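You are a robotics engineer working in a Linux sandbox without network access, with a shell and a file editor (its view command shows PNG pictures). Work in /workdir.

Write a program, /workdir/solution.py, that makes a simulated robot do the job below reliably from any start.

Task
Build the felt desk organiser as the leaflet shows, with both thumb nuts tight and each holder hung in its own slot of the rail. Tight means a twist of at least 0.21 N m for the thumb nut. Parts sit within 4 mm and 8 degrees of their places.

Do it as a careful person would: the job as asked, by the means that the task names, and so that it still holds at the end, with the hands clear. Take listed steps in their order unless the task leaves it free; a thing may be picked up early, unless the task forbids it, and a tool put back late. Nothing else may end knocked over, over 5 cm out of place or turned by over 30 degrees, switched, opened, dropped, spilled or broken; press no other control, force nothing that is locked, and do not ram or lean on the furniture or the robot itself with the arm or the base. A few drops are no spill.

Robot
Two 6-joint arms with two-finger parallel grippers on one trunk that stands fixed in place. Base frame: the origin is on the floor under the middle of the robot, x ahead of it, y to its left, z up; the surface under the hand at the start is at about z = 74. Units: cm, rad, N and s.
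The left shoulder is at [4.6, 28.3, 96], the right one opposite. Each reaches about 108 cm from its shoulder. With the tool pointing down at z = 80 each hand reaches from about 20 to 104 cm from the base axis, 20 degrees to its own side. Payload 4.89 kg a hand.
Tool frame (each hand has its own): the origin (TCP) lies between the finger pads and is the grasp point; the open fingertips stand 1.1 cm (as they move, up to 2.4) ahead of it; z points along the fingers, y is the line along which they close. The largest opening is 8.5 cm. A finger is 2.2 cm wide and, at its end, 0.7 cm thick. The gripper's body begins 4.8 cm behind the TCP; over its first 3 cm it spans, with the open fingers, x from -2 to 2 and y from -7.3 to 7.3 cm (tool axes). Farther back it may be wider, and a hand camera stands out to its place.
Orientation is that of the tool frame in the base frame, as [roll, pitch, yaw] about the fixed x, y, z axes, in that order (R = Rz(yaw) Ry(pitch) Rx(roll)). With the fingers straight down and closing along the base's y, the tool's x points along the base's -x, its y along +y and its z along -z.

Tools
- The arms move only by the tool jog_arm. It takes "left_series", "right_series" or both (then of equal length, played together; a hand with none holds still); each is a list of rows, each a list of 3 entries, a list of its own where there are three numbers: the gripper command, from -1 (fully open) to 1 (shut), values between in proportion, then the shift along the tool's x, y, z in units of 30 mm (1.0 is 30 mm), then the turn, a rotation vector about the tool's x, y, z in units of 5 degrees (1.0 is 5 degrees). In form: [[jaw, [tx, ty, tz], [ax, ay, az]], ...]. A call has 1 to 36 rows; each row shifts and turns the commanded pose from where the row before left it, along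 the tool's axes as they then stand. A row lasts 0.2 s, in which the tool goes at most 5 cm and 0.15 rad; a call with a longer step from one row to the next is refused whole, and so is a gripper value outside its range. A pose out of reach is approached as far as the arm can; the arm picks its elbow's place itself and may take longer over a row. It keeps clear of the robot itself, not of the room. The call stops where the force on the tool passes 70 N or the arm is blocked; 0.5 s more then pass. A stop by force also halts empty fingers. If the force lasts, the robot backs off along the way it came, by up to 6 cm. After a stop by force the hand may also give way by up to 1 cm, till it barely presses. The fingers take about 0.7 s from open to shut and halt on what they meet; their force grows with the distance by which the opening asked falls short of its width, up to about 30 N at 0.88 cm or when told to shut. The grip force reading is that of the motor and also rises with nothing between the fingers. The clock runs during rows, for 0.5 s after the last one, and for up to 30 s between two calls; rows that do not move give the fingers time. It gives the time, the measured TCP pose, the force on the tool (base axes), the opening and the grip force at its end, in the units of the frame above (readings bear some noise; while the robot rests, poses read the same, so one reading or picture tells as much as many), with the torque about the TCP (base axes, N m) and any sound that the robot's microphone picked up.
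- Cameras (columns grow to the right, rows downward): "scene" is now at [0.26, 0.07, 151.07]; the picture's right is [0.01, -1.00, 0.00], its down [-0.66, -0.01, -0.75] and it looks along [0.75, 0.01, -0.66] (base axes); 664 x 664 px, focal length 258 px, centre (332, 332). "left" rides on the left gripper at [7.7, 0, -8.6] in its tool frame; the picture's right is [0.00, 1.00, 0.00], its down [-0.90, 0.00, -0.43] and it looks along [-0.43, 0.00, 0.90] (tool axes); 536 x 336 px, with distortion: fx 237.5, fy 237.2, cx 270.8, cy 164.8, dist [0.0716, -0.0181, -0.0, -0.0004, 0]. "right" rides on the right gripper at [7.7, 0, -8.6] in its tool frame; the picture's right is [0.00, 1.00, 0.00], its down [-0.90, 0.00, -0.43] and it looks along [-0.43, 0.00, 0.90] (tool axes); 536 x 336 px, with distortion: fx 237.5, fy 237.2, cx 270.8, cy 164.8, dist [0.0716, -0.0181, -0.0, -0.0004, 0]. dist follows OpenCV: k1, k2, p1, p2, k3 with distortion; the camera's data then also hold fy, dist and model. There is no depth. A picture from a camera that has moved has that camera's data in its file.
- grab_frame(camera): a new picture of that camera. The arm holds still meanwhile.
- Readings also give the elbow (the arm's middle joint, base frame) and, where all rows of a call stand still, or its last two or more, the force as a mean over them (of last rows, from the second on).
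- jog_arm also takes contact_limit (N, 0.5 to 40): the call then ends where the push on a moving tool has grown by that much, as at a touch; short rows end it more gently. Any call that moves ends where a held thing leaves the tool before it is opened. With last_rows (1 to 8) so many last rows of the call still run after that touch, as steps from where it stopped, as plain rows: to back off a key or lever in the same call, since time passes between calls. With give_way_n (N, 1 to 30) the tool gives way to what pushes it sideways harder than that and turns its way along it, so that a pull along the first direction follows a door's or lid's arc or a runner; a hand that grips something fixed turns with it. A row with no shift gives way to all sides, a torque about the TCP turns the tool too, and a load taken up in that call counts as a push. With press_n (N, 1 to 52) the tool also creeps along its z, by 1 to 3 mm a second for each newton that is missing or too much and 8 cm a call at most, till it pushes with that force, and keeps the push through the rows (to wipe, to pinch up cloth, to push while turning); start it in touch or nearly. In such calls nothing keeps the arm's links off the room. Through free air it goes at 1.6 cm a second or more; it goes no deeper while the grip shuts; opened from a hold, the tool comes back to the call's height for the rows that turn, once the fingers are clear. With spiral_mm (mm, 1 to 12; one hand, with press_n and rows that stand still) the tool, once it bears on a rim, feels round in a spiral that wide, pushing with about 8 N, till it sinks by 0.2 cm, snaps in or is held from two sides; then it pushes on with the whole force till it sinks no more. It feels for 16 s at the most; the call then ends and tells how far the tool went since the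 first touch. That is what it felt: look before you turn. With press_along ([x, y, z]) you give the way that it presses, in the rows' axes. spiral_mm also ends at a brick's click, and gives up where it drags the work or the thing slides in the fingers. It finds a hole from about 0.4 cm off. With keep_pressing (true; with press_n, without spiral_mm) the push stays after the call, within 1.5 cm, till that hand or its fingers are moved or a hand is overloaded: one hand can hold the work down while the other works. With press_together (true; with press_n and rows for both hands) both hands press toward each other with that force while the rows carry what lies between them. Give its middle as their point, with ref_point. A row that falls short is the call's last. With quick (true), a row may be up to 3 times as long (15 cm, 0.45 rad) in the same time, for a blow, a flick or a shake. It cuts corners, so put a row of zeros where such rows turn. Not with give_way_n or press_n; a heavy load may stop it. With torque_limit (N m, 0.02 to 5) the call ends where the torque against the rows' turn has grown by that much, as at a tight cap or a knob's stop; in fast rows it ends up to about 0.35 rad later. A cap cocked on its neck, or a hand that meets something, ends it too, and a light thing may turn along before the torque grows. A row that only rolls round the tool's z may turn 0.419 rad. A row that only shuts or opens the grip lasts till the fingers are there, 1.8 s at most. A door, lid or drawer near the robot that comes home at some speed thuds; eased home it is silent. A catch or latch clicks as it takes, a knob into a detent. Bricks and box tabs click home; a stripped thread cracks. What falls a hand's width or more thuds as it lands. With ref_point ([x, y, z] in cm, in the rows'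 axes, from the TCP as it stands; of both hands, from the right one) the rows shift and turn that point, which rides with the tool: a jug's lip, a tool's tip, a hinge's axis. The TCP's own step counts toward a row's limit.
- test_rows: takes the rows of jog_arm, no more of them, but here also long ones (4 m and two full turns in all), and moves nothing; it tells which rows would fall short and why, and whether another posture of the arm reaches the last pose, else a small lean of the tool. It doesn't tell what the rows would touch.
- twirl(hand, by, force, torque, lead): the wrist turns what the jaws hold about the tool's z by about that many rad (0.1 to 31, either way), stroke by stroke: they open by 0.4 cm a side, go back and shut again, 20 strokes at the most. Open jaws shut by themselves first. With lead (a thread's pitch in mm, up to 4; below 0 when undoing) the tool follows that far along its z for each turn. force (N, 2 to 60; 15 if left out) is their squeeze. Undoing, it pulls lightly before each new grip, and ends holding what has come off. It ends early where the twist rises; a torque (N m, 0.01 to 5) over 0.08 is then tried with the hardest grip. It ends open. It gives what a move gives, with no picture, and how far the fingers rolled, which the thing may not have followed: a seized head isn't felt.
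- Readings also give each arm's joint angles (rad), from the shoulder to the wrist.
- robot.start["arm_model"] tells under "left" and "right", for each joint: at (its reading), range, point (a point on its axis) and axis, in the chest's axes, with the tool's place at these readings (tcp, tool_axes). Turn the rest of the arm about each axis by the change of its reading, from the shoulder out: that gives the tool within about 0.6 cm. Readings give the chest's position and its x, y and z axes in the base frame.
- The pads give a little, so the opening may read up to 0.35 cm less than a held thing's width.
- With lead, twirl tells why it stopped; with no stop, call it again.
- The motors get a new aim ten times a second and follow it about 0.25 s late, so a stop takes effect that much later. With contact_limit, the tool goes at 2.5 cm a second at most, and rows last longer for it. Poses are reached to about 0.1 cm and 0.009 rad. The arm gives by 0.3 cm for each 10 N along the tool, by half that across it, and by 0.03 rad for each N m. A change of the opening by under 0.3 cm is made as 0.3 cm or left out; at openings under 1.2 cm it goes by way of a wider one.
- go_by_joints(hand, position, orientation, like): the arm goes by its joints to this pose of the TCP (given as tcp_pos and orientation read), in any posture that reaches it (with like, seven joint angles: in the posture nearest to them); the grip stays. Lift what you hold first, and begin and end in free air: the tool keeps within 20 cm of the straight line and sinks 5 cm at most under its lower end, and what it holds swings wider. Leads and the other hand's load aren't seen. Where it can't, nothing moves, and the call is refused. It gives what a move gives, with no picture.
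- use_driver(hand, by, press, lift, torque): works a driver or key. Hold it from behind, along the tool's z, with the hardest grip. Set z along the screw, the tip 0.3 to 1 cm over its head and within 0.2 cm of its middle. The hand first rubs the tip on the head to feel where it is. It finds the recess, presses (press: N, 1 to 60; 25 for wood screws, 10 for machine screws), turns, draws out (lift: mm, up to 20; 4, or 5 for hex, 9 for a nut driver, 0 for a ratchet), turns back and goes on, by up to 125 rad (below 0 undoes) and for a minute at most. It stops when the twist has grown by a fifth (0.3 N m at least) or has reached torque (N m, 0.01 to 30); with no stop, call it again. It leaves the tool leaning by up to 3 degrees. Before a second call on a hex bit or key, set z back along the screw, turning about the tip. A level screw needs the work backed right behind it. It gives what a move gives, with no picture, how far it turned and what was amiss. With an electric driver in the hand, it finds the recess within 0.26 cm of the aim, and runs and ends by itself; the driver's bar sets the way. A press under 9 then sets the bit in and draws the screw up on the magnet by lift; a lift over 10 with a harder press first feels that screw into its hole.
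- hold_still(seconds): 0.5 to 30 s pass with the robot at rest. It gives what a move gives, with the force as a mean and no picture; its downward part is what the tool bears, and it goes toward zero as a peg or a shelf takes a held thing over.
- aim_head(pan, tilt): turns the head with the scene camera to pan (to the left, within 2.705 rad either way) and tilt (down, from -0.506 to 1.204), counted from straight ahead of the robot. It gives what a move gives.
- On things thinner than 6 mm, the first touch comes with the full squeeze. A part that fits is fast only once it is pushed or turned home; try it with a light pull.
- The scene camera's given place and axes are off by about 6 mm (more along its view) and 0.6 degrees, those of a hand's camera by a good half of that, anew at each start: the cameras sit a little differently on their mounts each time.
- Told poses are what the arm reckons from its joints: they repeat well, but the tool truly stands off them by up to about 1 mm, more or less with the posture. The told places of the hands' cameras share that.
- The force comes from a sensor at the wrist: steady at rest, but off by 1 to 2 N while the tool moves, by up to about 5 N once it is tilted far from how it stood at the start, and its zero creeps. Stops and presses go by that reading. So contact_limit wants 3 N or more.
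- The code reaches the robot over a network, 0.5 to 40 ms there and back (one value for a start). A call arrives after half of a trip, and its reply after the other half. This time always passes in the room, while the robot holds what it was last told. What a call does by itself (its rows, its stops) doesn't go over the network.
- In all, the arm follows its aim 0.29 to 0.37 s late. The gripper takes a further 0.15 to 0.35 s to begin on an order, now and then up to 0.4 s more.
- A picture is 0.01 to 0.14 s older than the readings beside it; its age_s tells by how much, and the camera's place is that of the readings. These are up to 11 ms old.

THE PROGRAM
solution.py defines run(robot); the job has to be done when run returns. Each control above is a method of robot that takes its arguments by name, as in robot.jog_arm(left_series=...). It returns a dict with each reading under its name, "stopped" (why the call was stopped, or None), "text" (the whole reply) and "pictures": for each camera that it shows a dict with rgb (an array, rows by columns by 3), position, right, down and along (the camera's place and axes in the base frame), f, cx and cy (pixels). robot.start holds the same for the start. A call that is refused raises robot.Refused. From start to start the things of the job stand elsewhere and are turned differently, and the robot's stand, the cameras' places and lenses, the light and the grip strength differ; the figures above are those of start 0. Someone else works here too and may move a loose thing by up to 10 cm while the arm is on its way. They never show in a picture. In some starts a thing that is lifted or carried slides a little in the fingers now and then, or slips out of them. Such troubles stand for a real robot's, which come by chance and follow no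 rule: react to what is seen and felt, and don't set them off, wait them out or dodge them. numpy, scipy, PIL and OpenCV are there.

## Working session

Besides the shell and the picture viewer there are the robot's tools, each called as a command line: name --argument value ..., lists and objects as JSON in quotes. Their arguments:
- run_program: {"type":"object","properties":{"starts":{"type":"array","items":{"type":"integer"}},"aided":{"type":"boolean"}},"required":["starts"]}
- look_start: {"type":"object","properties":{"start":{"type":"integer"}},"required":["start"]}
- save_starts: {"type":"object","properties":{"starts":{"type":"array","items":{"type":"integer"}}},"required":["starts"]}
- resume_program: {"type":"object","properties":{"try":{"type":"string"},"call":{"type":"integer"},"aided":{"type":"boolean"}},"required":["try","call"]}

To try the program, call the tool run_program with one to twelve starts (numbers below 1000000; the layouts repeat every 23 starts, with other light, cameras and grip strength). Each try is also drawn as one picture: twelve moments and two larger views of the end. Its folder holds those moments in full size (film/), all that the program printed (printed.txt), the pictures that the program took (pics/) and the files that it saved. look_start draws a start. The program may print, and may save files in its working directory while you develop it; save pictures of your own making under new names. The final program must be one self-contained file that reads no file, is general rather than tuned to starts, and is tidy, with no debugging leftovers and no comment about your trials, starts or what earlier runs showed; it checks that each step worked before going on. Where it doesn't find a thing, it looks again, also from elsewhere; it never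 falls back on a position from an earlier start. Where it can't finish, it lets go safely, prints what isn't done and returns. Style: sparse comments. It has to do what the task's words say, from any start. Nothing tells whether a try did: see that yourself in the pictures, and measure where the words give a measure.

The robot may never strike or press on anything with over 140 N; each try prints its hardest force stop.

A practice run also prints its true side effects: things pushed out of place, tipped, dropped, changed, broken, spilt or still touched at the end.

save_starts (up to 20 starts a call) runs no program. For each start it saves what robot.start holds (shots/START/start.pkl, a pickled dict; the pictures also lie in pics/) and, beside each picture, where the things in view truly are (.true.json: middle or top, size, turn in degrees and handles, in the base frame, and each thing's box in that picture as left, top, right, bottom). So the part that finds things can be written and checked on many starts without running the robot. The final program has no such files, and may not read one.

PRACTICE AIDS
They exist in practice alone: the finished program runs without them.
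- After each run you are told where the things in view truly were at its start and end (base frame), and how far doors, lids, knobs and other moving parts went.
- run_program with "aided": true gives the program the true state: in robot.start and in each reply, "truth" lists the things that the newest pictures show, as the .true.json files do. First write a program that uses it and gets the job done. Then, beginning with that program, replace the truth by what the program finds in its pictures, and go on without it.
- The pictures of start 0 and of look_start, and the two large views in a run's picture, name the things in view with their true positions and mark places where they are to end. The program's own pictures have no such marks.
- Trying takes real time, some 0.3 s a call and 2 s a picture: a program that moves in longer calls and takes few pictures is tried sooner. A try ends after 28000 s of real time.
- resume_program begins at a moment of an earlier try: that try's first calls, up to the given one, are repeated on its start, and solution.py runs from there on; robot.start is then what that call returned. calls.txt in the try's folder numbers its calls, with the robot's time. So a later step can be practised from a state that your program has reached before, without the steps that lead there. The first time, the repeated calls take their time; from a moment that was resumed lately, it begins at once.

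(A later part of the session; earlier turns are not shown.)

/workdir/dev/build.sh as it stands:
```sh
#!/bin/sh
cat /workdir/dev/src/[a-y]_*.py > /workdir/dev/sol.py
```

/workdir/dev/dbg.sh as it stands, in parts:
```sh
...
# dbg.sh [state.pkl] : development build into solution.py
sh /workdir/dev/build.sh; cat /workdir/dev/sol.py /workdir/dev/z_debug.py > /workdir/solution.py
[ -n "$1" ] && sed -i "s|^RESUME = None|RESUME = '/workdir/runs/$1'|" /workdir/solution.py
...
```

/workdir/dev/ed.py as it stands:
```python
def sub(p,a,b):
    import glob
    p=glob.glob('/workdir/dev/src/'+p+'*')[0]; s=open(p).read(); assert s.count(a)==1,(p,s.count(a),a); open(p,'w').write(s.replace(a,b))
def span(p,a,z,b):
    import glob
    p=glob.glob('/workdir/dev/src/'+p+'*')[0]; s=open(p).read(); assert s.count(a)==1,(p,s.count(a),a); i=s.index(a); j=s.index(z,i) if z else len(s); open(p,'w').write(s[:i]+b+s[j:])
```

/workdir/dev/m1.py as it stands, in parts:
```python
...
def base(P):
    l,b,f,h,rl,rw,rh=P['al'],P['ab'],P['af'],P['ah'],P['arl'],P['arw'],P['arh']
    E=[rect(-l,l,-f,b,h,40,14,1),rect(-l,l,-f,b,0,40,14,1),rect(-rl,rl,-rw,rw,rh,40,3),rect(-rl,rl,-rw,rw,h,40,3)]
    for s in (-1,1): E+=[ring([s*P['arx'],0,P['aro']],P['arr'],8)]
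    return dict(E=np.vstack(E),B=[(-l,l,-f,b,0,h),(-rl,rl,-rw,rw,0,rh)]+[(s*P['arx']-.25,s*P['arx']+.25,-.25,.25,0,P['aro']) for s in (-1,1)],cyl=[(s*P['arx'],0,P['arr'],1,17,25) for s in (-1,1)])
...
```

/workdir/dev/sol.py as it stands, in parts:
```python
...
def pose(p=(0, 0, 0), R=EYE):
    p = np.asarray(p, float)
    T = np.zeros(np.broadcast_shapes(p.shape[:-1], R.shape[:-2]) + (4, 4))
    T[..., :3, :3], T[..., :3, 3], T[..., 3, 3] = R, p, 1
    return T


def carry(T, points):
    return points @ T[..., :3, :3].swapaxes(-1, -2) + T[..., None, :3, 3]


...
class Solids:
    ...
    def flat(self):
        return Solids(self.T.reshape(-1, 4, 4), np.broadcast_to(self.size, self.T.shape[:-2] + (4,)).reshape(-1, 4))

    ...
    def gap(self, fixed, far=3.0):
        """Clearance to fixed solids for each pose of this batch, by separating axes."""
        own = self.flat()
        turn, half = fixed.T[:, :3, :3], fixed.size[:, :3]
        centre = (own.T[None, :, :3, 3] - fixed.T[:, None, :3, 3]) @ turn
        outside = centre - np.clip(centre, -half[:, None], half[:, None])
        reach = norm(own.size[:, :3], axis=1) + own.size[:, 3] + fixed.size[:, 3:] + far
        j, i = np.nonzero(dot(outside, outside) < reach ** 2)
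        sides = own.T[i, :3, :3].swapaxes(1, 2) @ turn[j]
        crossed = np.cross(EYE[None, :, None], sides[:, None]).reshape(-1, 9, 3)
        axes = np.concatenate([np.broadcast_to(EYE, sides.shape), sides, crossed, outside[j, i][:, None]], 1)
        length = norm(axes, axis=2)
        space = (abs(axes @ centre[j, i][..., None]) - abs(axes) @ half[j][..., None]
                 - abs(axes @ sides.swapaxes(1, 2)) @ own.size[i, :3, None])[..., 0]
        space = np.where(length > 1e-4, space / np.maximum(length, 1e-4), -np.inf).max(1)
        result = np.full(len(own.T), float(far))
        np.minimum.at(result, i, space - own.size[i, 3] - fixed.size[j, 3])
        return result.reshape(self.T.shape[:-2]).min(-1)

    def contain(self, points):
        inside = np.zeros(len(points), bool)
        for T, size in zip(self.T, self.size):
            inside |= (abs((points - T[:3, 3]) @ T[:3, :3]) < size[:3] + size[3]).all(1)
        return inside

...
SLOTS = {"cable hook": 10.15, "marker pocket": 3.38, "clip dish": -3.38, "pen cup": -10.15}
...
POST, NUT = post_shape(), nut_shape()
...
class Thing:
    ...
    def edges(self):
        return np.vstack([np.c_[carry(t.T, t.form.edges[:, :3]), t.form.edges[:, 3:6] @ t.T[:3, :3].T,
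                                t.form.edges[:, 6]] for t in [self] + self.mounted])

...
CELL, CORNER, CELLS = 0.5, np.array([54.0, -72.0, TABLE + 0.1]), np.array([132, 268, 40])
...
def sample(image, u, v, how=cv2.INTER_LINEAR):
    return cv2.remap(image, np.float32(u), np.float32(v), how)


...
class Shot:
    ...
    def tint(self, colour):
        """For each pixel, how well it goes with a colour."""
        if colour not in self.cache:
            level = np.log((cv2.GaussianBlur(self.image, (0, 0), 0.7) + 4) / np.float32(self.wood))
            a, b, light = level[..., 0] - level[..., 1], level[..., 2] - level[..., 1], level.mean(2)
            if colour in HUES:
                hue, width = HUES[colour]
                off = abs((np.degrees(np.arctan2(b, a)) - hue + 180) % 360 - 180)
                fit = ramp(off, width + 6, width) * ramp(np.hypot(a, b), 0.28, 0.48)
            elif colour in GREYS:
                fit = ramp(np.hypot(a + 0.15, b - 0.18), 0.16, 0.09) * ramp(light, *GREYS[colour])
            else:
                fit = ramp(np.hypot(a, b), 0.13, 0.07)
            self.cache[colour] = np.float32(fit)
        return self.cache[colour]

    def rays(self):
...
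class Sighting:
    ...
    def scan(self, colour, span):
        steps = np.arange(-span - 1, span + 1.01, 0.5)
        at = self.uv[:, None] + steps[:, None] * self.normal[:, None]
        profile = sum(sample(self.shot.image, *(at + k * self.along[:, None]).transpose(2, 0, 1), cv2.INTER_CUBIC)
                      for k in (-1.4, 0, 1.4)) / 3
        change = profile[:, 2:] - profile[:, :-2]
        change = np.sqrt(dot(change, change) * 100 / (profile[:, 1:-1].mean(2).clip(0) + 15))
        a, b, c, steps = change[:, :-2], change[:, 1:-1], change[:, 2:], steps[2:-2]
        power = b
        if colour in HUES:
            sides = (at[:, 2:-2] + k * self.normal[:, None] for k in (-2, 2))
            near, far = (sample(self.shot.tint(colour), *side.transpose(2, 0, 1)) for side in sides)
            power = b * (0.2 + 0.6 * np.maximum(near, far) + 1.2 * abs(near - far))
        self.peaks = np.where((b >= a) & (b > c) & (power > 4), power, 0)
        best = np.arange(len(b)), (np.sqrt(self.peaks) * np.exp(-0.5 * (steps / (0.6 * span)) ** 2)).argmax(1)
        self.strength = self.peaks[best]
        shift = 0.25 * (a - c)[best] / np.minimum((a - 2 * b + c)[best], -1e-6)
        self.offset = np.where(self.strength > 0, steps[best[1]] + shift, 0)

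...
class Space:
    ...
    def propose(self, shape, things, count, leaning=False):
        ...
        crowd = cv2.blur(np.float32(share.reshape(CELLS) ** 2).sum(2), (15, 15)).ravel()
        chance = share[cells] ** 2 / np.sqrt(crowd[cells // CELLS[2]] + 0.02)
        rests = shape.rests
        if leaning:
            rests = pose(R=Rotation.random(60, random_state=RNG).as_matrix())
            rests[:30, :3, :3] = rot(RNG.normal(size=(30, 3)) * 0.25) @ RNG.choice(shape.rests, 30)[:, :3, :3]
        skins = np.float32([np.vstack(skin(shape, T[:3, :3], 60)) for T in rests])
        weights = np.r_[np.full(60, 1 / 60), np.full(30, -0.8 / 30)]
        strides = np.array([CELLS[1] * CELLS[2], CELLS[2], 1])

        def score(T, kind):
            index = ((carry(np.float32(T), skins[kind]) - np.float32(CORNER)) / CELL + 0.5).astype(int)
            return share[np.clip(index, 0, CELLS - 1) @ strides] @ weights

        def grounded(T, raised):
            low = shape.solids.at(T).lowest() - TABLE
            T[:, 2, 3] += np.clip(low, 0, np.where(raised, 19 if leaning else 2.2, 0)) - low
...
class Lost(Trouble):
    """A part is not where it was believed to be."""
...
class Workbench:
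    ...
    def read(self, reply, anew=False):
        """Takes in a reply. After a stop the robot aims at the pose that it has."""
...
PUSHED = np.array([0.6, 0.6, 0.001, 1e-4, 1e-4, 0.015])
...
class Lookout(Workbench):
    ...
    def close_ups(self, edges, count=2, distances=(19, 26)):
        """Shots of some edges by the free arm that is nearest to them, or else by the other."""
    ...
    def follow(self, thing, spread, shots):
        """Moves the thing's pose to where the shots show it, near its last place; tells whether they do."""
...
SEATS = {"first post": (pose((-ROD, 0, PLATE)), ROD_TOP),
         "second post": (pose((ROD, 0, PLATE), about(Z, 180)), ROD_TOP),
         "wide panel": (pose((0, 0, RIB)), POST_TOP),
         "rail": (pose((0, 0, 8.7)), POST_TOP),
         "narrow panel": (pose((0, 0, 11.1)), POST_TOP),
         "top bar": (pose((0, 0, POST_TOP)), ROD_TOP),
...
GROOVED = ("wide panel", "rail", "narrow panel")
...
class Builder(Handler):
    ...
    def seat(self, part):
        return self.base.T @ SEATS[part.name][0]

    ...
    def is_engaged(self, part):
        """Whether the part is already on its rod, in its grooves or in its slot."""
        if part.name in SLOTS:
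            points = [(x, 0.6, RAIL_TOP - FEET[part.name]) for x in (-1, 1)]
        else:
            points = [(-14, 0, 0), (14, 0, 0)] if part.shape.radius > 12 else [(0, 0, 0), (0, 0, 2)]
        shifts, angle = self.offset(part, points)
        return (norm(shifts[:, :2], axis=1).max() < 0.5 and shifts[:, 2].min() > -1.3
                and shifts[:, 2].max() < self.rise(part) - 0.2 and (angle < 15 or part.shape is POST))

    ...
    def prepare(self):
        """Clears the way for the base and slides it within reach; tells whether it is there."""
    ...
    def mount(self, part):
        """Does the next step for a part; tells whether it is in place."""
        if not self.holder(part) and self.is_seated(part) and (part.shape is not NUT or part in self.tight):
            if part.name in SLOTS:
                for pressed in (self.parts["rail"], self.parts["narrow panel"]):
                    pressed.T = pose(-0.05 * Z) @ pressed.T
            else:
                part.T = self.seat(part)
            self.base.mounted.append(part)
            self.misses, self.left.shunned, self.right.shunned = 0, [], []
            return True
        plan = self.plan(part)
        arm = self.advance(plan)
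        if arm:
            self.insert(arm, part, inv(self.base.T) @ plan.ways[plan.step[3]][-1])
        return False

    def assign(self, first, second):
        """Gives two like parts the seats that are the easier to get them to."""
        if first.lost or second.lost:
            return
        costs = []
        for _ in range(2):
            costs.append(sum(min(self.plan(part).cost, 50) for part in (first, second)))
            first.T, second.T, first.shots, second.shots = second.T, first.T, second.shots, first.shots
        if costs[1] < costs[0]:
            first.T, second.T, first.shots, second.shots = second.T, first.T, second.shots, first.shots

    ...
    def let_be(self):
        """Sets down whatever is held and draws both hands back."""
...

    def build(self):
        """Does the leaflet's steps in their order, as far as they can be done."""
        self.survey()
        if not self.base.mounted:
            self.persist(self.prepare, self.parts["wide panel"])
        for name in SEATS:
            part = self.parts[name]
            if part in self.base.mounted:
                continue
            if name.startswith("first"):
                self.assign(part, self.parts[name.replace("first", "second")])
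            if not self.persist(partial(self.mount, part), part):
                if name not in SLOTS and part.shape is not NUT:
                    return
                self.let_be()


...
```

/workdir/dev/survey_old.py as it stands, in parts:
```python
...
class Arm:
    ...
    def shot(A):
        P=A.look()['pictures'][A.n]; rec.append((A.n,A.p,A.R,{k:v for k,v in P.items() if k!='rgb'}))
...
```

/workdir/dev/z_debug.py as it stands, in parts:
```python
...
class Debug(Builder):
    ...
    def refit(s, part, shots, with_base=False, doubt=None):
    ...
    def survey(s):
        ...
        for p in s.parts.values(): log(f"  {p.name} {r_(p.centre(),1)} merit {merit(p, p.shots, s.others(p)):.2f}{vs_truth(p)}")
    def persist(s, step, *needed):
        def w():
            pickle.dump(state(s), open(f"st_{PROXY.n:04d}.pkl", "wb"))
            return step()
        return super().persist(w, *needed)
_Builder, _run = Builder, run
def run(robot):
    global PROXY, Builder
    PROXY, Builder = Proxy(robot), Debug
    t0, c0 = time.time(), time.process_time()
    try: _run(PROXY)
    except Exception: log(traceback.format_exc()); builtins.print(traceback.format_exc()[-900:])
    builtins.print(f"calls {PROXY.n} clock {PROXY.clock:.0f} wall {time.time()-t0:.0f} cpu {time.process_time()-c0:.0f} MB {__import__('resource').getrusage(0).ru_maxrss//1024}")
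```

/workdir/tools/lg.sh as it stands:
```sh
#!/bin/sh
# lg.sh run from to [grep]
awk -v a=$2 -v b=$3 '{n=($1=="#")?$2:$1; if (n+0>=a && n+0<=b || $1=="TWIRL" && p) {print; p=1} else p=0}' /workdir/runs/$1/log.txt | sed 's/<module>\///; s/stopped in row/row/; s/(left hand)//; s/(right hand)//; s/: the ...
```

```bash
cd /workdir/dev; export OMP_NUM_THREADS=1 OPENBLAS_NUM_THREADS=1; grep -h "^calls" ../runs/02[0-3]*/printed.txt; python - <<'E'
from ed import *
sub('a_','''        own = self.flat()
        turn, half = fixed.T[:, :3, :3], fixed.size[:, :3]
''','''        own = self.flat()
        gaps = [own[i:i + 2000].gaps(fixed, far) for i in range(0, len(own.T) + 1, 2000)]
        return np.concatenate(gaps).reshape(self.T.shape[:-2]).min(-1)

    def gaps(self, fixed, far):
        """Each box's clearance to the fixed solids, by separating axes."""
        turn, half = fixed.T[:, :3, :3], fixed.size[:, :3]
''')
sub('a_','"""Clearance to fixed solids for each pose of this batch, by separating axes."""','"""Clearance to fixed solids for each pose of this batch."""')
s=open('src/a_geometry.py').read()
a=s.index('        centre = (own.T[None'); b=s.index('    def contain')
body=s[a:b].replace('own.','self.').replace('return result.reshape(self.T.shape[:-2]).min(-1)','return result')
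open('src/a_geometry.py','w').write(s[:a]+body+s[b:])
sub('c_','''            self.cache[colour] = np.float32(fit)
        return self.cache[colour]
''','''            self.cache[colour] = np.uint8(255 * fit + 0.5)
        return self.cache[colour] / np.float32(255)
''')
sub('c_','''            near, far = (sample(self.shot.tint(colour), *side.transpose(2, 0, 1)) for side in sides)
''','''            tint = self.shot.tint(colour)
            near, far = (sample(tint, *side.transpose(2, 0, 1)) for side in sides)
''')
sub('c_','''            index = ((carry(np.float32(T), skins[kind]) - np.float32(CORNER)) / CELL + 0.5).astype(int)
            return share[np.clip(index, 0, CELLS - 1) @ strides] @ weights
''','''            index = np.int32((carry(np.float32(T), skins[kind]) - np.float32(CORNER)) / CELL + 0.5)
            return share[np.clip(index, 0, np.int32(CELLS - 1), out=index) @ strides] @ weights
''')
sub('c_','strides = np.array([CELLS[1] * CELLS[2], CELLS[2], 1])','strides = np.int32([CELLS[1] * CELLS[2], CELLS[2], 1])')
E
sh build.sh; sed -n '/def gap(/,/def contain/p' sol.py; (timeout 500 python mem.py s 024_start30 &  timeout 500 python mem.py f 7; wait)
```

```text
calls 6283 clock 9622 wall 10861 cpu 2108
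calls 768 clock 1541 wall 2315 cpu 105
calls 947 clock 1770 wall 2705 cpu 109
calls 858 clock 1774 wall 2507 cpu 124
calls 150 clock 842 wall 434 cpu 2 MB 152
    def gap(self, fixed, far=3.0):
        """Clearance to fixed solids for each pose of this batch."""
        own = self.flat()
        gaps = [own[i:i + 2000].gaps(fixed, far) for i in range(0, len(own.T) + 1, 2000)]
        return np.concatenate(gaps).reshape(self.T.shape[:-2]).min(-1)

    def gaps(self, fixed, far):
        """Each box's clearance to the fixed solids, by separating axes."""
        turn, half = fixed.T[:, :3, :3], fixed.size[:, :3]
        centre = (self.T[None, :, :3, 3] - fixed.T[:, None, :3, 3]) @ turn
        outside = centre - np.clip(centre, -half[:, None], half[:, None])
        reach = norm(self.size[:, :3], axis=1) + self.size[:, 3] + fixed.size[:, 3:] + far
        j, i = np.nonzero(dot(outside, outside) < reach ** 2)
        sides = self.T[i, :3, :3].swapaxes(1, 2) @ turn[j]
        crossed = np.cross(EYE[None, :, None], sides[:, None]).reshape(-1, 9, 3)
        axes = np.concatenate([np.broadcast_to(EYE, sides.shape), sides, crossed, outside[j, i][:, None]], 1)
        length = norm(axes, axis=2)
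        space = (abs(axes @ centre[j, i][..., None]) - abs(axes) @ half[j][..., None]
                 - abs(axes @ sides.swapaxes(1, 2)) @ self.size[i, :3, None])[..., 0]
        space = np.where(length > 1e-4, space / np.maximum(length, 1e-4), -np.inf).max(1)
        result = np.full(len(self.T), float(far))
        np.minimum.at(result, i, space - self.size[i, 3] - fixed.size[j, 3])
        return result

    def contain(self, points):
bare 12
import 80 80
{'gap': (38, 52), 'choose_site': (24, 38), 'grasps_of': (15, 29), 'effort': (21, 40), 'resting_places': (38, 52), 'by_table': (44, 59), '__init__': (44, 59), 'drag': (23, 38), 'viewpoints': (29, 34), 'hide': (1, 15), 'look_around': (29, 34)} now 4 103 153
bare 12
import 80 80
024_start30 ['leaf', 'leaf', 'peg ', 'slot', 'stra', 'stra'] [[0.23, 0.14, 0.45], [-0.12, -0.05, -0.31]] 95 s marker pocket 0.55;  []
{'hide': (18, 170), 'unblocked': (19, 147), 'project': (32, 151), 'leaflets': (17, 139), 'agreement': (31, 169), 'propose': (47, 185), 'adjust': (45, 186), 'polish': (19, 160), 'calibrate': (45, 186)} now 54 231 299
```

```bash
cd /workdir/dev; export OMP_NUM_THREADS=1 OPENBLAS_NUM_THREADS=1; python - <<'E'
from ed import *
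span('g_','''            if part.name in SLOTS:
                for pressed in''','''            self.misses, self.left.shunned''','''            self.base.mounted.append(part)
            hung = sum(other.name in SLOTS for other in self.base.mounted)
            for other in self.base.mounted:
                if other.name not in SLOTS:
                    other.T = pose(-0.05 * hung * (other.name in GROOVED[1:]) * Z) @ self.seat(other)
''')
sub('g_','''        if first.lost or second.lost:
            return''','''        if first.lost or second.lost or second in self.base.mounted:
            return''')
span('g_','''    def build(self):''','''def run(robot):''','''    def mount_all(self):
        """Does the leaflet's open steps in their order; tells whether at least the frame stands."""
        for name in SEATS:
            part = self.parts[name]
            if part in self.base.mounted:
                continue
            if name.startswith("first"):
                self.assign(part, self.parts[name.replace("first", "second")])
            if not self.persist(partial(self.mount, part), part):
                if name not in SLOTS and part.shape is not NUT:
                    return False
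                self.let_be()
        return True

    def review(self):
        """Looks the holders over once more; one that is not seen in its slot is an open step again."""
        hung = [part for part in self.base.mounted if part.name in SLOTS]
        if hung:
            shots = self.close_ups(np.vstack([part.edges() for part in hung]), 3, (24, 31))
            if not self.follow(self.base, np.diag(PUSHED), shots):
                raise Lost(self.base, "is not where it was")
            for part in hung:
                self.base.mounted.remove(part)
                part.lost = not (self.refit(part, shots) and self.is_engaged(part))
                self.base.mounted += [part] * (not part.lost)
        return True

    def build(self):
        self.survey()
        self.persist(self.prepare, self.parts["wide panel"])
        if self.mount_all():
            self.persist(self.review)
            self.mount_all()


''')
E
sed -n '/def mount(self/,/def assign/p' src/g_*; python - <<'E'
s=open('/workdir/dev/z_debug.py').read()
s=s.replace('''    def persist(s, step''','''    def prepare(s):
        return True if s.base.mounted else super().prepare()
    def persist(s, step''')
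open('/workdir/dev/z_debug.py','w').write(s)
E
sh build.sh; timeout 200 python fake.py 9 | cut -c1-400
```

```text
    def mount(self, part):
        """Does the next step for a part; tells whether it is in place."""
        if not self.holder(part) and self.is_seated(part) and (part.shape is not NUT or part in self.tight):
            self.base.mounted.append(part)
            hung = sum(other.name in SLOTS for other in self.base.mounted)
            for other in self.base.mounted:
                if other.name not in SLOTS:
                    other.T = pose(-0.05 * hung * (other.name in GROOVED[1:]) * Z) @ self.seat(other)
            self.misses, self.left.shunned, self.right.shunned = 0, [], []
            return True
        plan = self.plan(part)
        arm = self.advance(plan)
        if arm:
            self.insert(arm, part, inv(self.base.T) @ plan.ways[plan.step[3]][-1])
        return False

    def assign(self, first, second):Traceback (most recent call last):
  File "/workdir/dev/fake.py", line 79, in <module>
    try: b.build(); ok="ok" if len(b.base.mounted)==12 else "FAIL"
         ~~~~~~~^^
  File "/workdir/dev/sol.py", line 2198, in build
    self.persist(self.review)
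    ~~~~~~~~~~~~^^^^^^^^^^^^^
  File "/workdir/dev/sol.py", line 2147, in persist
    if step():
       ~~~~^^
  File "/workdir/dev/sol.py", line 2186, in review
    if not self.follow(self.base, np.diag(PUSHED), shots):
           ~~~~~~~~~~~^^^^^^^^^^^^^^^^^^^^^^^^^^^^^^^^^^^
  File "/workdir/dev/sol.py", line 1454, in follow
    weight, seen, T = track(thing, spread, shots, self.others(thing))
                      ~~~~~^^^^^^^^^^^^^^^^^^^^^^^^^^^^^^^^^^^^^^^^^^
  File "/workdir/dev/sol.py", line 715, in track
    for start in [np.zeros(6)] + candidates(thing, spread, shots, others):
                                 ~~~~~~~~~~^^^^^^^^^^^^^^^^^^^^^^^^^^^^^^
  File "/workdir/dev/sol.py", line 689, in candidates
    found = sightings(thing, shots, others, span)
  File "/workdir/dev/sol.py", line 628, in sightings
    return [sighting for sighting in found if len(sighting.points) >= 4]
                                     ^^^^^
  File "/workdir/dev/sol.py", line 627, in <genexpr>
    found = (Sighting(shot, edges, thing.shape.colour, own, others, span) for shot in shots)
             ~~~~~~~~^^^^^^^^^^^^^^^^^^^^^^^^^^^^^^^^^^^^^^^^^^^^^^^^^^^^
  File "/workdir/dev/sol.py", line 574, in __init__
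    across = np.cross(tangent, unit(edges[:, :3] - shot.eye))
                                                   ^^^^^^^^
AttributeError: 'NoneType' object has no attribute 'eye'
```

run_program --starts '[47,48,52,54,59,60,62,63]' --aided true

```text
start 47: the program ran to its end; ended at 1676 s after 778 calls; force stops 0; side effects: none; picture: runs/029_start47/film.png
truly, at the start (base frame, cm): organiser base middle [92.2, -5.6, 83.0], turned 106.0 degrees; grooved post middle [91.6, -33.7, 83.4], turned -99.0 degrees; grooved post middle [90.5, -40.1, 83.4], turned -99.0 degrees; wide felt panel middle [85.4, 29.7, 78.4], turned 3.0 degrees; narrow felt panel middle [85.7, 25.2, 77.3], turned 3.0 degrees; slotted rail middle [86.0, 20.3, 76.0], turned 3.0 degrees; top bar middle [87.0, 15.3, 74.5], turned 0.0 degrees; pen cup middle [79.4, -35.2, 77.7], turned 104.0 degrees; clip dish middle [70.7, -3.0, 75.6], turned -39.0 degrees; marker pocket middle [78.3, -6.2, 76.7], turned -162.0 degrees; cable hook middle [77.0, -19.2, 76.5], turned 72.0 degrees; thumb nut middle [72.7, -41.3, 74.8], turned -24.0 degrees; thumb nut middle [77.2, -27.3, 74.8], turned -47.0 degrees; slotted holder middle [85.7, 25.2, 75.1], turned -87.0 degrees; peg holder middle [91.1, -36.7, 76.0], turned -99.0 degrees
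truly, at the end (base frame, cm): organiser base middle [73.5, -7.6, 83.0], turned 90.0 degrees; grooved post middle [71.7, 7.5, 82.5], turned -90.0 degrees; grooved post middle [71.8, -22.7, 82.5], turned 92.0 degrees; wide felt panel middle [71.7, -7.5, 79.0], turned 90.0 degrees; narrow felt panel middle [71.8, -7.7, 87.3], turned -90.0 degrees; slotted rail middle [72.1, -7.6, 83.6], turned 90.0 degrees; top bar middle [71.7, -7.6, 90.7], turned -90.0 degrees; pen cup middle [74.6, -17.7, 81.2], turned 90.0 degrees; clip dish middle [74.7, -10.9, 83.4], turned 90.0 degrees; marker pocket middle [74.0, -4.2, 82.3], turned 90.0 degrees; cable hook middle [74.3, 2.4, 82.5], turned 90.0 degrees; thumb nut middle [71.7, 7.9, 92.0], turned 124.0 degrees; thumb nut middle [71.8, -23.1, 92.0], turned 38.0 degrees
141 the first post slipped out of the right hand
479 the cable hook slipped out of the left hand
525 the cable hook slipped out of the left hand
670 the clip dish was not where the fingers came down
778 The organiser is built.
calls 778 clock 1676 wall 2137 cpu 104 MB 305

start 48: the program ran to its end; ended at 1381 s after 593 calls; force stops 0; side effects: none; picture: runs/029_start48/film.png
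truly, at the start (base frame, cm): organiser base middle [92.8, -13.9, 83.0], turned 84.0 degrees; grooved post middle [97.9, -38.7, 83.4], turned -84.0 degrees; grooved post middle [98.6, -45.2, 83.4], turned -84.0 degrees; wide felt panel middle [82.1, 23.6, 78.4], turned 0.0 degrees; narrow felt panel middle [82.1, 19.1, 77.3], turned 0.0 degrees; slotted rail middle [82.1, 14.2, 76.0], turned 0.0 degrees; top bar middle [81.4, 9.0, 74.5], turned -2.0 degrees; pen cup middle [78.4, -27.5, 77.7], turned 99.0 degrees; clip dish middle [68.6, -33.9, 75.6], turned -41.0 degrees; marker pocket middle [76.3, -14.0, 76.7], turned -173.0 degrees; cable hook middle [77.5, -35.6, 76.5], turned -4.0 degrees; thumb nut middle [69.3, -44.6, 74.8], turned -7.0 degrees; thumb nut middle [76.7, -45.0, 74.8], turned 33.0 degrees; slotted holder middle [82.1, 19.1, 75.1], turned -90.0 degrees
truly, at the end (base frame, cm): organiser base middle [72.1, -11.9, 83.0], turned 89.0 degrees; grooved post middle [70.6, 3.3, 82.5], turned -91.0 degrees; grooved post middle [70.0, -26.9, 82.5], turned 89.0 degrees; wide felt panel middle [70.2, -11.8, 79.0], turned -91.0 degrees; narrow felt panel middle [70.3, -11.8, 87.5], turned -91.0 degrees; slotted rail middle [70.7, -11.8, 83.8], turned 89.0 degrees; top bar middle [70.3, -11.8, 90.7], turned -91.0 degrees; pen cup middle [72.9, -21.9, 81.4], turned 89.0 degrees; clip dish middle [73.1, -15.2, 83.5], turned 89.0 degrees; marker pocket middle [72.6, -8.6, 82.4], turned 89.0 degrees; cable hook middle [73.0, -1.7, 82.6], turned 89.0 degrees; thumb nut middle [70.0, -27.4, 92.0], turned 127.0 degrees; thumb nut middle [70.6, 3.6, 92.0], turned -1.0 degrees
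593 The organiser is built.
calls 593 clock 1381 wall 1890 cpu 89 MB 306

start 52: the program ran to its end; ended at 1383 s after 598 calls; force stops 0; side effects: none; picture: runs/029_start52/film.png
truly, at the start (base frame, cm): organiser base middle [88.6, -0.7, 83.0], turned -86.0 degrees; grooved post middle [91.1, -27.8, 83.4], turned -85.0 degrees; grooved post middle [91.7, -34.3, 83.4], turned -85.0 degrees; wide felt panel middle [85.1, 35.6, 78.4], turned 8.0 degrees; narrow felt panel middle [85.8, 31.1, 77.3], turned 8.0 degrees; slotted rail middle [86.4, 26.3, 76.0], turned 8.0 degrees; top bar middle [82.0, 20.3, 74.5], turned 0.0 degrees; pen cup middle [70.4, -5.4, 77.7], turned 143.0 degrees; clip dish middle [70.5, 13.6, 75.6], turned 127.0 degrees; marker pocket middle [77.0, -25.4, 76.7], turned 91.0 degrees; cable hook middle [75.3, 2.8, 76.5], turned 28.0 degrees; thumb nut middle [68.5, -17.2, 74.8], turned -8.0 degrees; thumb nut middle [77.9, -33.6, 74.8], turned -171.0 degrees; slotted holder middle [85.8, 31.1, 75.1], turned -82.0 degrees
truly, at the end (base frame, cm): organiser base middle [80.0, -0.6, 83.0], turned -90.0 degrees; grooved post middle [81.7, 14.5, 82.5], turned -89.0 degrees; grooved post middle [81.9, -15.7, 82.5], turned 89.0 degrees; wide felt panel middle [81.8, -0.6, 78.9], turned -90.0 degrees; narrow felt panel middle [81.8, -0.6, 87.3], turned -90.0 degrees; slotted rail middle [81.4, -0.6, 83.6], turned -90.0 degrees; top bar middle [81.8, -0.5, 90.7], turned 90.0 degrees; pen cup middle [78.9, 9.5, 81.2], turned -90.0 degrees; clip dish middle [78.9, 2.8, 83.3], turned -90.0 degrees; marker pocket middle [79.6, -3.8, 82.2], turned -90.0 degrees; cable hook middle [79.4, -10.8, 82.5], turned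 -90.0 degrees; thumb nut middle [81.7, 14.9, 92.0], turned -58.0 degrees; thumb nut middle [81.9, -16.1, 92.0], turned 1.0 degrees
394 the second nut did not come free
598 The organiser is built.
calls 598 clock 1383 wall 1878 cpu 83 MB 305

start 54: the program ran to its end; ended at 1210 s after 634 calls; force stops 0; side effects: none; picture: runs/029_start54/film.png
truly, at the start (base frame, cm): organiser base middle [95.2, -0.1, 83.0], turned -91.0 degrees; grooved post middle [87.8, -22.7, 83.4], turned -89.0 degrees; grooved post middle [88.0, -29.2, 83.4], turned -89.0 degrees; wide felt panel middle [79.3, 36.5, 78.4], turned -4.0 degrees; narrow felt panel middle [78.9, 32.1, 77.3], turned -4.0 degrees; slotted rail middle [78.6, 27.2, 76.0], turned -4.0 degrees; top bar middle [81.3, 21.8, 74.5], turned -1.0 degrees; pen cup middle [75.9, -3.4, 77.7], turned 63.0 degrees; clip dish middle [68.8, -18.1, 75.6], turned -89.0 degrees; marker pocket middle [78.1, -11.1, 76.7], turned 11.0 degrees; cable hook middle [82.2, 5.4, 76.5], turned 57.0 degrees; thumb nut middle [80.0, -23.6, 74.8], turned 94.0 degrees; thumb nut middle [76.4, -36.4, 74.8], turned -14.0 degrees; slotted holder middle [78.9, 32.1, 75.1], turned -94.0 degrees; peg holder middle [87.9, -25.8, 76.0], turned -89.0 degrees; spear finial middle [70.5, -64.5, 75.5], turned 180.0 degrees
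truly, at the end (base frame, cm): organiser base middle [77.7, -0.1, 83.0], turned -80.0 degrees; grooved post middle [76.7, 15.1, 82.5], turned -80.0 degrees; grooved post middle [82.2, -14.5, 82.5], turned 100.0 degrees; wide felt panel middle [79.5, 0.3, 79.0], turned -79.0 degrees; narrow felt panel middle [79.4, 0.2, 87.3], turned 101.0 degrees; slotted rail middle [79.1, 0.3, 83.6], turned -79.0 degrees; top bar middle [79.5, 0.4, 90.7], turned 100.0 degrees; pen cup middle [74.8, 9.7, 81.2], turned -79.0 degrees; clip dish middle [76.0, 3.1, 83.4], turned -79.0 degrees; marker pocket middle [77.9, -3.4, 82.3], turned -79.0 degrees; cable hook middle [78.8, -10.1, 82.5], turned -79.0 degrees; thumb nut middle [76.7, 15.5, 92.0], turned -52.0 degrees; thumb nut middle [73.9, -37.6, 74.8], turned -78.0 degrees
420 the second nut slipped out of the right hand
439 no way to handle the second nut
439 no way to handle the second nut
439 no way to handle the second nut
439 no way to handle the second nut
439 no way to handle the second nut
439 no way to handle the second nut
439 no way to handle the second nut
439 no way to handle the second nut
439 no way to handle the second nut
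445 the cable hook is not where it was
632 no way to handle the second nut
632 no way to handle the second nut
632 no way to handle the second nut
632 no way to handle the second nut
632 no way to handle the second nut
632 no way to handle the second nut
632 no way to handle the second nut
632 no way to handle the second nut
632 no way to handle the second nut
632 no way to handle the second nut
634 Not done: second nut
calls 634 clock 1210 wall 1598 cpu 104 MB 305

start 59: the program ran to its end; ended at 1413 s after 796 calls; force stops 0; side effects: org nut1 on the floor; picture: runs/029_start59/film.png
truly, at the start (base frame, cm): organiser base middle [92.5, -5.6, 83.0], turned -88.0 degrees; grooved post middle [93.5, -32.9, 83.4], turned -93.0 degrees; grooved post middle [93.1, -39.4, 83.4], turned -93.0 degrees; wide felt panel middle [84.6, 31.3, 78.4], turned 2.0 degrees; narrow felt panel middle [84.8, 26.8, 77.3], turned 2.0 degrees; slotted rail middle [85.0, 21.9, 76.0], turned 2.0 degrees; top bar middle [80.0, 16.0, 74.5], turned -1.0 degrees; pen cup middle [82.2, -42.1, 77.7], turned -19.0 degrees; clip dish middle [68.3, -0.7, 75.6], turned -20.0 degrees; marker pocket middle [78.9, -5.3, 76.7], turned 152.0 degrees; cable hook middle [78.3, -21.9, 76.5], turned 100.0 degrees; thumb nut middle [65.1, -40.6, 74.8], turned -101.0 degrees; thumb nut middle [73.3, -28.4, 74.8], turned 37.0 degrees; slotted holder middle [84.8, 26.8, 75.1], turned -88.0 degrees
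truly, at the end (base frame, cm): organiser base middle [73.5, -7.6, 83.0], turned -89.0 degrees; grooved post middle [74.9, 7.5, 82.5], turned -88.0 degrees; grooved post middle [75.7, -22.7, 82.5], turned 92.0 degrees; wide felt panel middle [75.3, -7.5, 79.0], turned 92.0 degrees; narrow felt panel middle [75.3, -7.7, 87.3], turned -89.0 degrees; slotted rail middle [74.9, -7.6, 83.6], turned -89.0 degrees; top bar middle [75.3, -7.7, 90.7], turned 91.0 degrees; pen cup middle [72.2, 2.5, 81.2], turned -89.0 degrees; clip dish middle [72.3, -4.4, 83.4], turned -89.0 degrees; marker pocket middle [73.2, -11.1, 82.3], turned -89.0 degrees; cable hook middle [73.0, -17.8, 82.5], turned -89.0 degrees; thumb nut middle [75.7, -23.1, 92.0], turned 169.0 degrees; thumb nut middle [24.5, -47.0, 0.8], turned -159.0 degrees
368 the first nut slipped out of the right hand
470 the first nut was not found
588 the first nut was not found
796 Not done: first nut
calls 796 clock 1413 wall 1787 cpu 133 MB 524

start 60: the program ran to its end; ended at 1486 s after 698 calls; force stops 0; side effects: none; picture: runs/029_start60/film.png
truly, at the start (base frame, cm): organiser base middle [90.6, -2.4, 83.0], turned -93.0 degrees; grooved post middle [86.3, -27.4, 83.4], turned -104.0 degrees; grooved post middle [84.8, -33.7, 83.4], turned -104.0 degrees; wide felt panel middle [81.1, 35.0, 78.4], turned 1.0 degrees; narrow felt panel middle [81.2, 30.5, 77.3], turned 1.0 degrees; slotted rail middle [81.3, 25.6, 76.0], turned 1.0 degrees; top bar middle [80.0, 21.1, 74.5], turned 1.0 degrees; pen cup middle [72.7, 13.2, 77.7], turned 140.0 degrees; clip dish middle [79.5, 1.5, 75.6], turned 90.0 degrees; marker pocket middle [71.8, -25.3, 76.7], turned 6.0 degrees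; cable hook middle [72.2, -6.0, 76.5], turned -108.0 degrees; thumb nut middle [96.3, -26.5, 74.8], turned -81.0 degrees; thumb nut middle [76.9, -34.0, 74.8], turned -87.0 degrees; slotted holder middle [81.2, 30.5, 75.1], turned -89.0 degrees
truly, at the end (base frame, cm): organiser base middle [76.2, -2.6, 83.0], turned -89.0 degrees; grooved post middle [78.3, -17.6, 82.5], turned 91.0 degrees; grooved post middle [77.8, 12.6, 82.5], turned -89.0 degrees; wide felt panel middle [78.1, -2.6, 79.0], turned -89.0 degrees; narrow felt panel middle [78.0, -2.6, 87.4], turned -89.0 degrees; slotted rail middle [77.6, -2.6, 83.7], turned -89.0 degrees; top bar middle [78.0, -2.5, 90.7], turned 91.0 degrees; pen cup middle [75.0, 7.5, 81.3], turned -89.0 degrees; clip dish middle [75.1, 0.7, 83.4], turned -89.0 degrees; marker pocket middle [75.9, -6.1, 82.3], turned -89.0 degrees; cable hook middle [75.6, -12.9, 82.5], turned -89.0 degrees; thumb nut middle [77.8, 12.9, 92.0], turned 164.0 degrees; thumb nut middle [78.3, -18.1, 92.0], turned 157.0 degrees
328 the top bar slipped out of the left hand
539 the marker pocket slipped out of the right hand
698 The organiser is built.
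calls 698 clock 1486 wall 1920 cpu 95 MB 305

start 62: the program ran to its end; ended at 1535 s after 732 calls; force stops 0; side effects: none; picture: runs/029_start62/film.png
truly, at the start (base frame, cm): organiser base middle [85.7, -10.0, 83.0], turned 92.0 degrees; grooved post middle [86.4, -35.2, 83.4], turned -57.0 degrees; grooved post middle [90.0, -40.6, 83.4], turned -57.0 degrees; wide felt panel middle [85.9, 25.4, 78.4], turned 3.0 degrees; narrow felt panel middle [86.1, 20.9, 77.3], turned 3.0 degrees; slotted rail middle [86.4, 16.0, 76.0], turned 3.0 degrees; top bar middle [82.0, 10.3, 74.5], turned 0.0 degrees; pen cup middle [73.5, -42.1, 77.7], turned 61.0 degrees; clip dish middle [73.1, -12.2, 75.6], turned 91.0 degrees; marker pocket middle [70.0, -1.6, 76.7], turned 19.0 degrees; cable hook middle [72.2, -21.5, 76.5], turned -49.0 degrees; thumb nut middle [82.1, -53.6, 74.8], turned 150.0 degrees; thumb nut middle [66.0, -23.9, 74.8], turned 180.0 degrees; slotted holder middle [86.1, 20.9, 75.1], turned -87.0 degrees; peg holder middle [88.1, -37.8, 76.0], turned -57.0 degrees
truly, at the end (base frame, cm): organiser base middle [72.0, -13.9, 83.0], turned 103.0 degrees; grooved post middle [73.8, -29.0, 82.5], turned 105.0 degrees; grooved post middle [66.8, 0.4, 82.5], turned -77.0 degrees; wide felt panel middle [70.2, -14.3, 79.0], turned 103.0 degrees; narrow felt panel middle [70.3, -14.2, 87.3], turned -77.0 degrees; slotted rail middle [70.6, -14.1, 83.6], turned 103.0 degrees; top bar middle [70.2, -14.2, 90.7], turned 104.0 degrees; pen cup middle [75.3, -23.3, 81.2], turned 103.0 degrees; clip dish middle [73.8, -16.7, 83.4], turned 103.0 degrees; marker pocket middle [71.6, -10.4, 82.3], turned 103.0 degrees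; thumb nut middle [66.7, 0.8, 92.0], turned 158.0 degrees; thumb nut middle [73.9, -29.4, 92.0], turned -144.0 degrees
66 the marker pocket was not where the fingers came down
298 the rail is not yet in its place
317 the rail is not yet in its place
337 the rail is not yet in its place
356 the rail is not yet in its place
534 the second nut did not go in
732 The organiser is built.
calls 732 clock 1535 wall 2068 cpu 98 MB 305

start 63: the program ran to its end; ended at 1537 s after 708 calls; force stops 0; side effects: none; picture: runs/029_start63/film.png
truly, at the start (base frame, cm): organiser base middle [87.7, -11.0, 83.0], turned -90.0 degrees; grooved post middle [85.7, -39.1, 83.4], turned -77.0 degrees; grooved post middle [87.1, -45.5, 83.4], turned -77.0 degrees; wide felt panel middle [84.8, 26.2, 78.4], turned -4.0 degrees; narrow felt panel middle [84.5, 21.7, 77.3], turned -4.0 degrees; slotted rail middle [84.1, 16.9, 76.0], turned -4.0 degrees; top bar middle [84.7, 11.3, 74.5], turned 3.0 degrees; pen cup middle [71.0, -19.9, 77.7], turned 52.0 degrees; clip dish middle [68.5, -5.2, 75.6], turned 106.0 degrees; marker pocket middle [98.4, -3.7, 76.7], turned -25.0 degrees; cable hook middle [78.8, -0.4, 76.5], turned -102.0 degrees; thumb nut middle [102.9, -48.5, 74.8], turned -42.0 degrees; thumb nut middle [70.5, -28.6, 74.8], turned -17.0 degrees; slotted holder middle [84.5, 21.7, 75.1], turned -94.0 degrees; peg holder middle [86.4, -42.1, 76.0], turned -77.0 degrees
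truly, at the end (base frame, cm): organiser base middle [69.5, -12.9, 83.0], turned -90.0 degrees; grooved post middle [71.3, 2.1, 82.5], turned -91.0 degrees; grooved post middle [71.2, -28.1, 82.5], turned 90.0 degrees; wide felt panel middle [71.3, -13.1, 79.0], turned -90.0 degrees; narrow felt panel middle [71.2, -13.0, 87.4], turned -90.0 degrees; slotted rail middle [70.8, -13.0, 83.7], turned -90.0 degrees; top bar middle [71.2, -13.0, 90.7], turned -90.0 degrees; pen cup middle [68.4, -2.9, 81.3], turned -90.0 degrees; clip dish middle [68.3, -9.7, 83.4], turned -90.0 degrees; marker pocket middle [69.0, -16.4, 82.3], turned -90.0 degrees; cable hook middle [68.7, -23.1, 82.5], turned -90.0 degrees; thumb nut middle [71.3, -28.4, 92.0], turned -74.0 degrees; thumb nut middle [71.3, 2.6, 92.0], turned -170.0 degrees
603 the pen cup slipped out of the right hand
633 the pen cup slipped out of the right hand
708 The organiser is built.
calls 708 clock 1537 wall 2030 cpu 100 MB 304
```

```bash
cd /workdir; sort -k2 -n -r /tmp/mem.log | head -3; tools/lg.sh 029_start59 345 375 | grep -v TEST | cut -c1-260; echo; tools/lg.sh 029_start54 405 445 | grep -v TEST | cut -c1-260 | uniq
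```

```text
15:10:54 2096 1888 8.17 2.96 1.71 16/168 8785
15:11:09 2092 1892 8.73 3.34 1.86 13/168 8791
15:10:39 2072 1912 6.81 2.45 1.53 14/168 8779
  345 t584 joggle/feel l p[75.24,-4.61,93.53] F[-0.2,0.2,-0.8] M[0.03,-0.01,0.02] w2.21
  346 t592 seat_down/joggle l p[75.25,-4.61,93.2] F[-0.7,-0.1,0.4] M[-0.12,-0.09,-0.03] w2.21
  347 t593 insert/seat_down l p[75.25,-4.63,93.01] F[-0.5,0.5,1.1] M[-0.25,0.0,0.0] w2.21
# 351 refit top bar n2 seen [0.65,0.79] moved [-0.1,-0.0,0.03] 0.5deg err[-0.09,-0.07,0.07] yaw91.4/91.0 tilt0.2/0 base moved [-0.1,0.0,-0.0] 0.13deg err[-0.09,-0.04,0.05] yaw-88.5/-88.0 tilt0.0/0 off [0.07,-0.06,0.17] 0.3
  352 t597 let_go/jaws l p[75.25,-4.64,92.99] F[0.1,-0.3,0.3] M[0.04,0.02,0.0] w3.04
  353 t600 let_go/back_off l p[75.22,-4.61,97.93] F[0.4,-0.5,0.2] M[0.09,0.07,0.01] w3.04
# 355 refit top bar n2 seen [0.69,0.81] moved [0.04,-0.06,-0.12] 0.4deg err[-0.05,-0.12,0.05] yaw91.3/91.0 tilt0.3/0 base moved [0.02,-0.17,-0.0] 0.02deg err[-0.06,-0.22,0.05] yaw-88.5/-88.0 tilt0.0/0 off [-0.05,-0.04,0.05] 0.4
# 355 plan first nut right set down cost 6.7 tool z[0.03,0.26,-0.97] x[-0.12,-0.96,-0.26] at [-0.0,-0.5,2.8]
  359 t608 take/travel r p[72.98,-31.56,86.44] F[1.2,-0.4,-0.2] M[0.06,0.15,0.01] w8.49
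  360 t610 take/jaws r p[72.99,-31.57,86.42] F[1.1,-0.7,0.3] M[0.08,0.16,0.01] w5.8
# 361 refit first nut n1 seen [0.8] moved [0.04,0.02,0.0] 0.0deg err[0.09,-0.07,0.0] yaw-7.1/37.0 tilt0.0/0
  362 t612 mount_all/take r p[73.15,-30.22,81.62] F[0.3,-0.4,0.4] M[0.04,0.04,-0.01] w5.8
  363 t615 mount_all/take r p[73.29,-28.95,76.81] F[0.7,-0.3,0.1] M[0.02,0.09,0.01] w5.8
# 364 refit first nut n1 seen [0.63] moved [-0.04,0.1,0.0] 0.0deg err[0.05,0.03,0.0] yaw-7.1/37.0 tilt0.0/0
  365 t617 take/jaws r p[73.29,-28.95,76.81] F[0.7,-0.5,0.1] M[0.05,0.1,0.02] w2.71
  366 t618 lift/draw_out r p[73.33,-28.96,78.32] F[0.7,-1.8,-0.4] M[0.26,0.11,-0.01] w2.71
  368 t623 set_down/travel r p[64.9,-18.37,87.52] F[1.3,-0.9,-0.3] M[0.12,0.16,0.04] w1.91 STOP row 18 : the held thing left the tool; the commanded pose is now the measured one HEARD thud
# 368 PRINT the first nut slipped out of the right hand

# 406 refit first nut n2 seen [0.52,0.66] moved [-0.01,-0.02,-0.03] 0.8deg err[0.01,0.06,-0.04] yaw-79.3/-52.0 tilt0.7/0 base moved [0.01,-0.02,-0.0] 0.03deg err[-0.01,0.03,0.05] yaw-79.6/-80.0 tilt0.0/0 off [-0.01,0.01,-0.04] 0.8
# 406 plan second nut right mount cost 1.9 tool z[0.0,-0.0,-1.0] x[-0.45,-0.89,0.0] at [0.0,0.0,2.8]
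  410 t878 take/travel r p[76.5,-36.46,86.82] F[0.7,0.2,0.5] M[-0.02,0.1,0.02] w8.53
  411 t879 take/jaws r p[76.51,-36.46,86.8] F[0.7,0.3,0.5] M[-0.04,0.08,0.01] w5.85
# 412 refit second nut n1 seen [0.81] moved [0.02,0.08,0.0] 0.0deg err[0.02,0.02,-0.0] yaw33.2/-14.0 tilt0.0/0
  413 t881 mount_all/take r p[76.34,-36.36,81.82] F[1.0,0.1,0.4] M[0.01,0.13,0.02] w5.85
  414 t884 mount_all/take r p[76.39,-36.43,76.86] F[0.7,0.3,0.5] M[-0.03,0.1,0.02] w5.85
# 415 refit second nut n1 seen [0.74] moved [0.06,0.02,0.0] 0.0deg err[0.08,0.05,0.0] yaw33.2/-14.0 tilt0.0/0
  416 t885 take/settle r p[76.49,-36.33,76.88] F[0.5,0.0,0.6] M[0.02,0.08,0.01] w5.85
  417 t887 take/jaws r p[76.49,-36.33,76.88] F[0.6,0.3,0.6] M[-0.01,0.09,0.01] w2.73
  418 t888 lift/draw_out r p[76.55,-36.33,78.31] F[0.6,0.2,-0.3] M[-0.02,0.07,0.01] w2.73
  420 t890 insert/travel r p[77.43,-33.04,81.93] F[0.8,-0.3,0.3] M[0.03,0.1,0.02] w1.95 STOP row 6 : the held thing left the tool; the commanded pose is now the measured one
# 420 PRINT the second nut slipped out of the right hand
# 439 confirm second nut 0.47 leaning False at [73.9,-37.6,74.8] merit 0.47 err[-0.05,0.04,-0.0] yaw77.5/-78.0 tilt180.0/180
# 439 plan second nut left mount cost inf tool z[0.22,0.98,-0.0] x[-0.0,0.0,1.0] at [-2.6,0.0,1.0]
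# 439 PRINT no way to handle the second nut
# 439 plan second nut left mount cost inf tool z[0.22,0.98,-0.0] x[-0.0,0.0,1.0] at [-2.6,0.0,1.0]
# 439 PRINT no way to handle the second nut
# 439 plan second nut left mount cost inf tool z[0.22,0.98,-0.0] x[-0.0,0.0,1.0] at [-2.6,0.0,1.0]
# 439 PRINT no way to handle the second nut
# 439 plan second nut left mount cost inf tool z[0.22,0.98,-0.0] x[-0.0,0.0,1.0] at [-2.6,0.0,1.0]
# 439 PRINT no way to handle the second nut
# 439 plan second nut left mount cost inf tool z[0.22,0.98,-0.0] x[-0.0,0.0,1.0] at [-2.6,0.0,1.0]
# 439 PRINT no way to handle the second nut
# 439 plan second nut left mount cost inf tool z[0.22,0.98,-0.0] x[-0.0,0.0,1.0] at [-2.6,0.0,1.0]
# 439 PRINT no way to handle the second nut
# 439 plan second nut left mount cost inf tool z[0.22,0.98,-0.0] x[-0.0,0.0,1.0] at [-2.6,0.0,1.0]
# 439 PRINT no way to handle the second nut
# 439 plan second nut left mount cost inf tool z[0.22,0.98,-0.0] x[-0.0,0.0,1.0] at [-2.6,0.0,1.0]
# 439 PRINT no way to handle the second nut
# 439 plan second nut left mount cost inf tool z[0.22,0.98,-0.0] x[-0.0,0.0,1.0] at [-2.6,0.0,1.0]
# 439 PRINT no way to handle the second nut
# 441 plan cable hook left mount cost 2.1 tool z[0.13,-0.22,-0.97] x[0.48,-0.84,0.26] at [0.0,-3.0,2.8]
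  443 t922 take/travel l p[62.68,14.59,86.47] F[-1.0,0.2,-0.6] M[-0.07,-0.15,0.04] w3.65
  444 t923 take/jaws l p[62.67,14.59,86.47] F[-1.2,0.3,-0.2] M[-0.06,-0.15,0.05] w5.85
# 445 refit cable hook n1 seen [0.27] moved [-0.0,0.0,0.0] 0.0deg err[1.22,-2.17,0.7] yaw-150.1/-151.0 tilt0.0/78
# 445 PRINT the cable hook is not where it was
```

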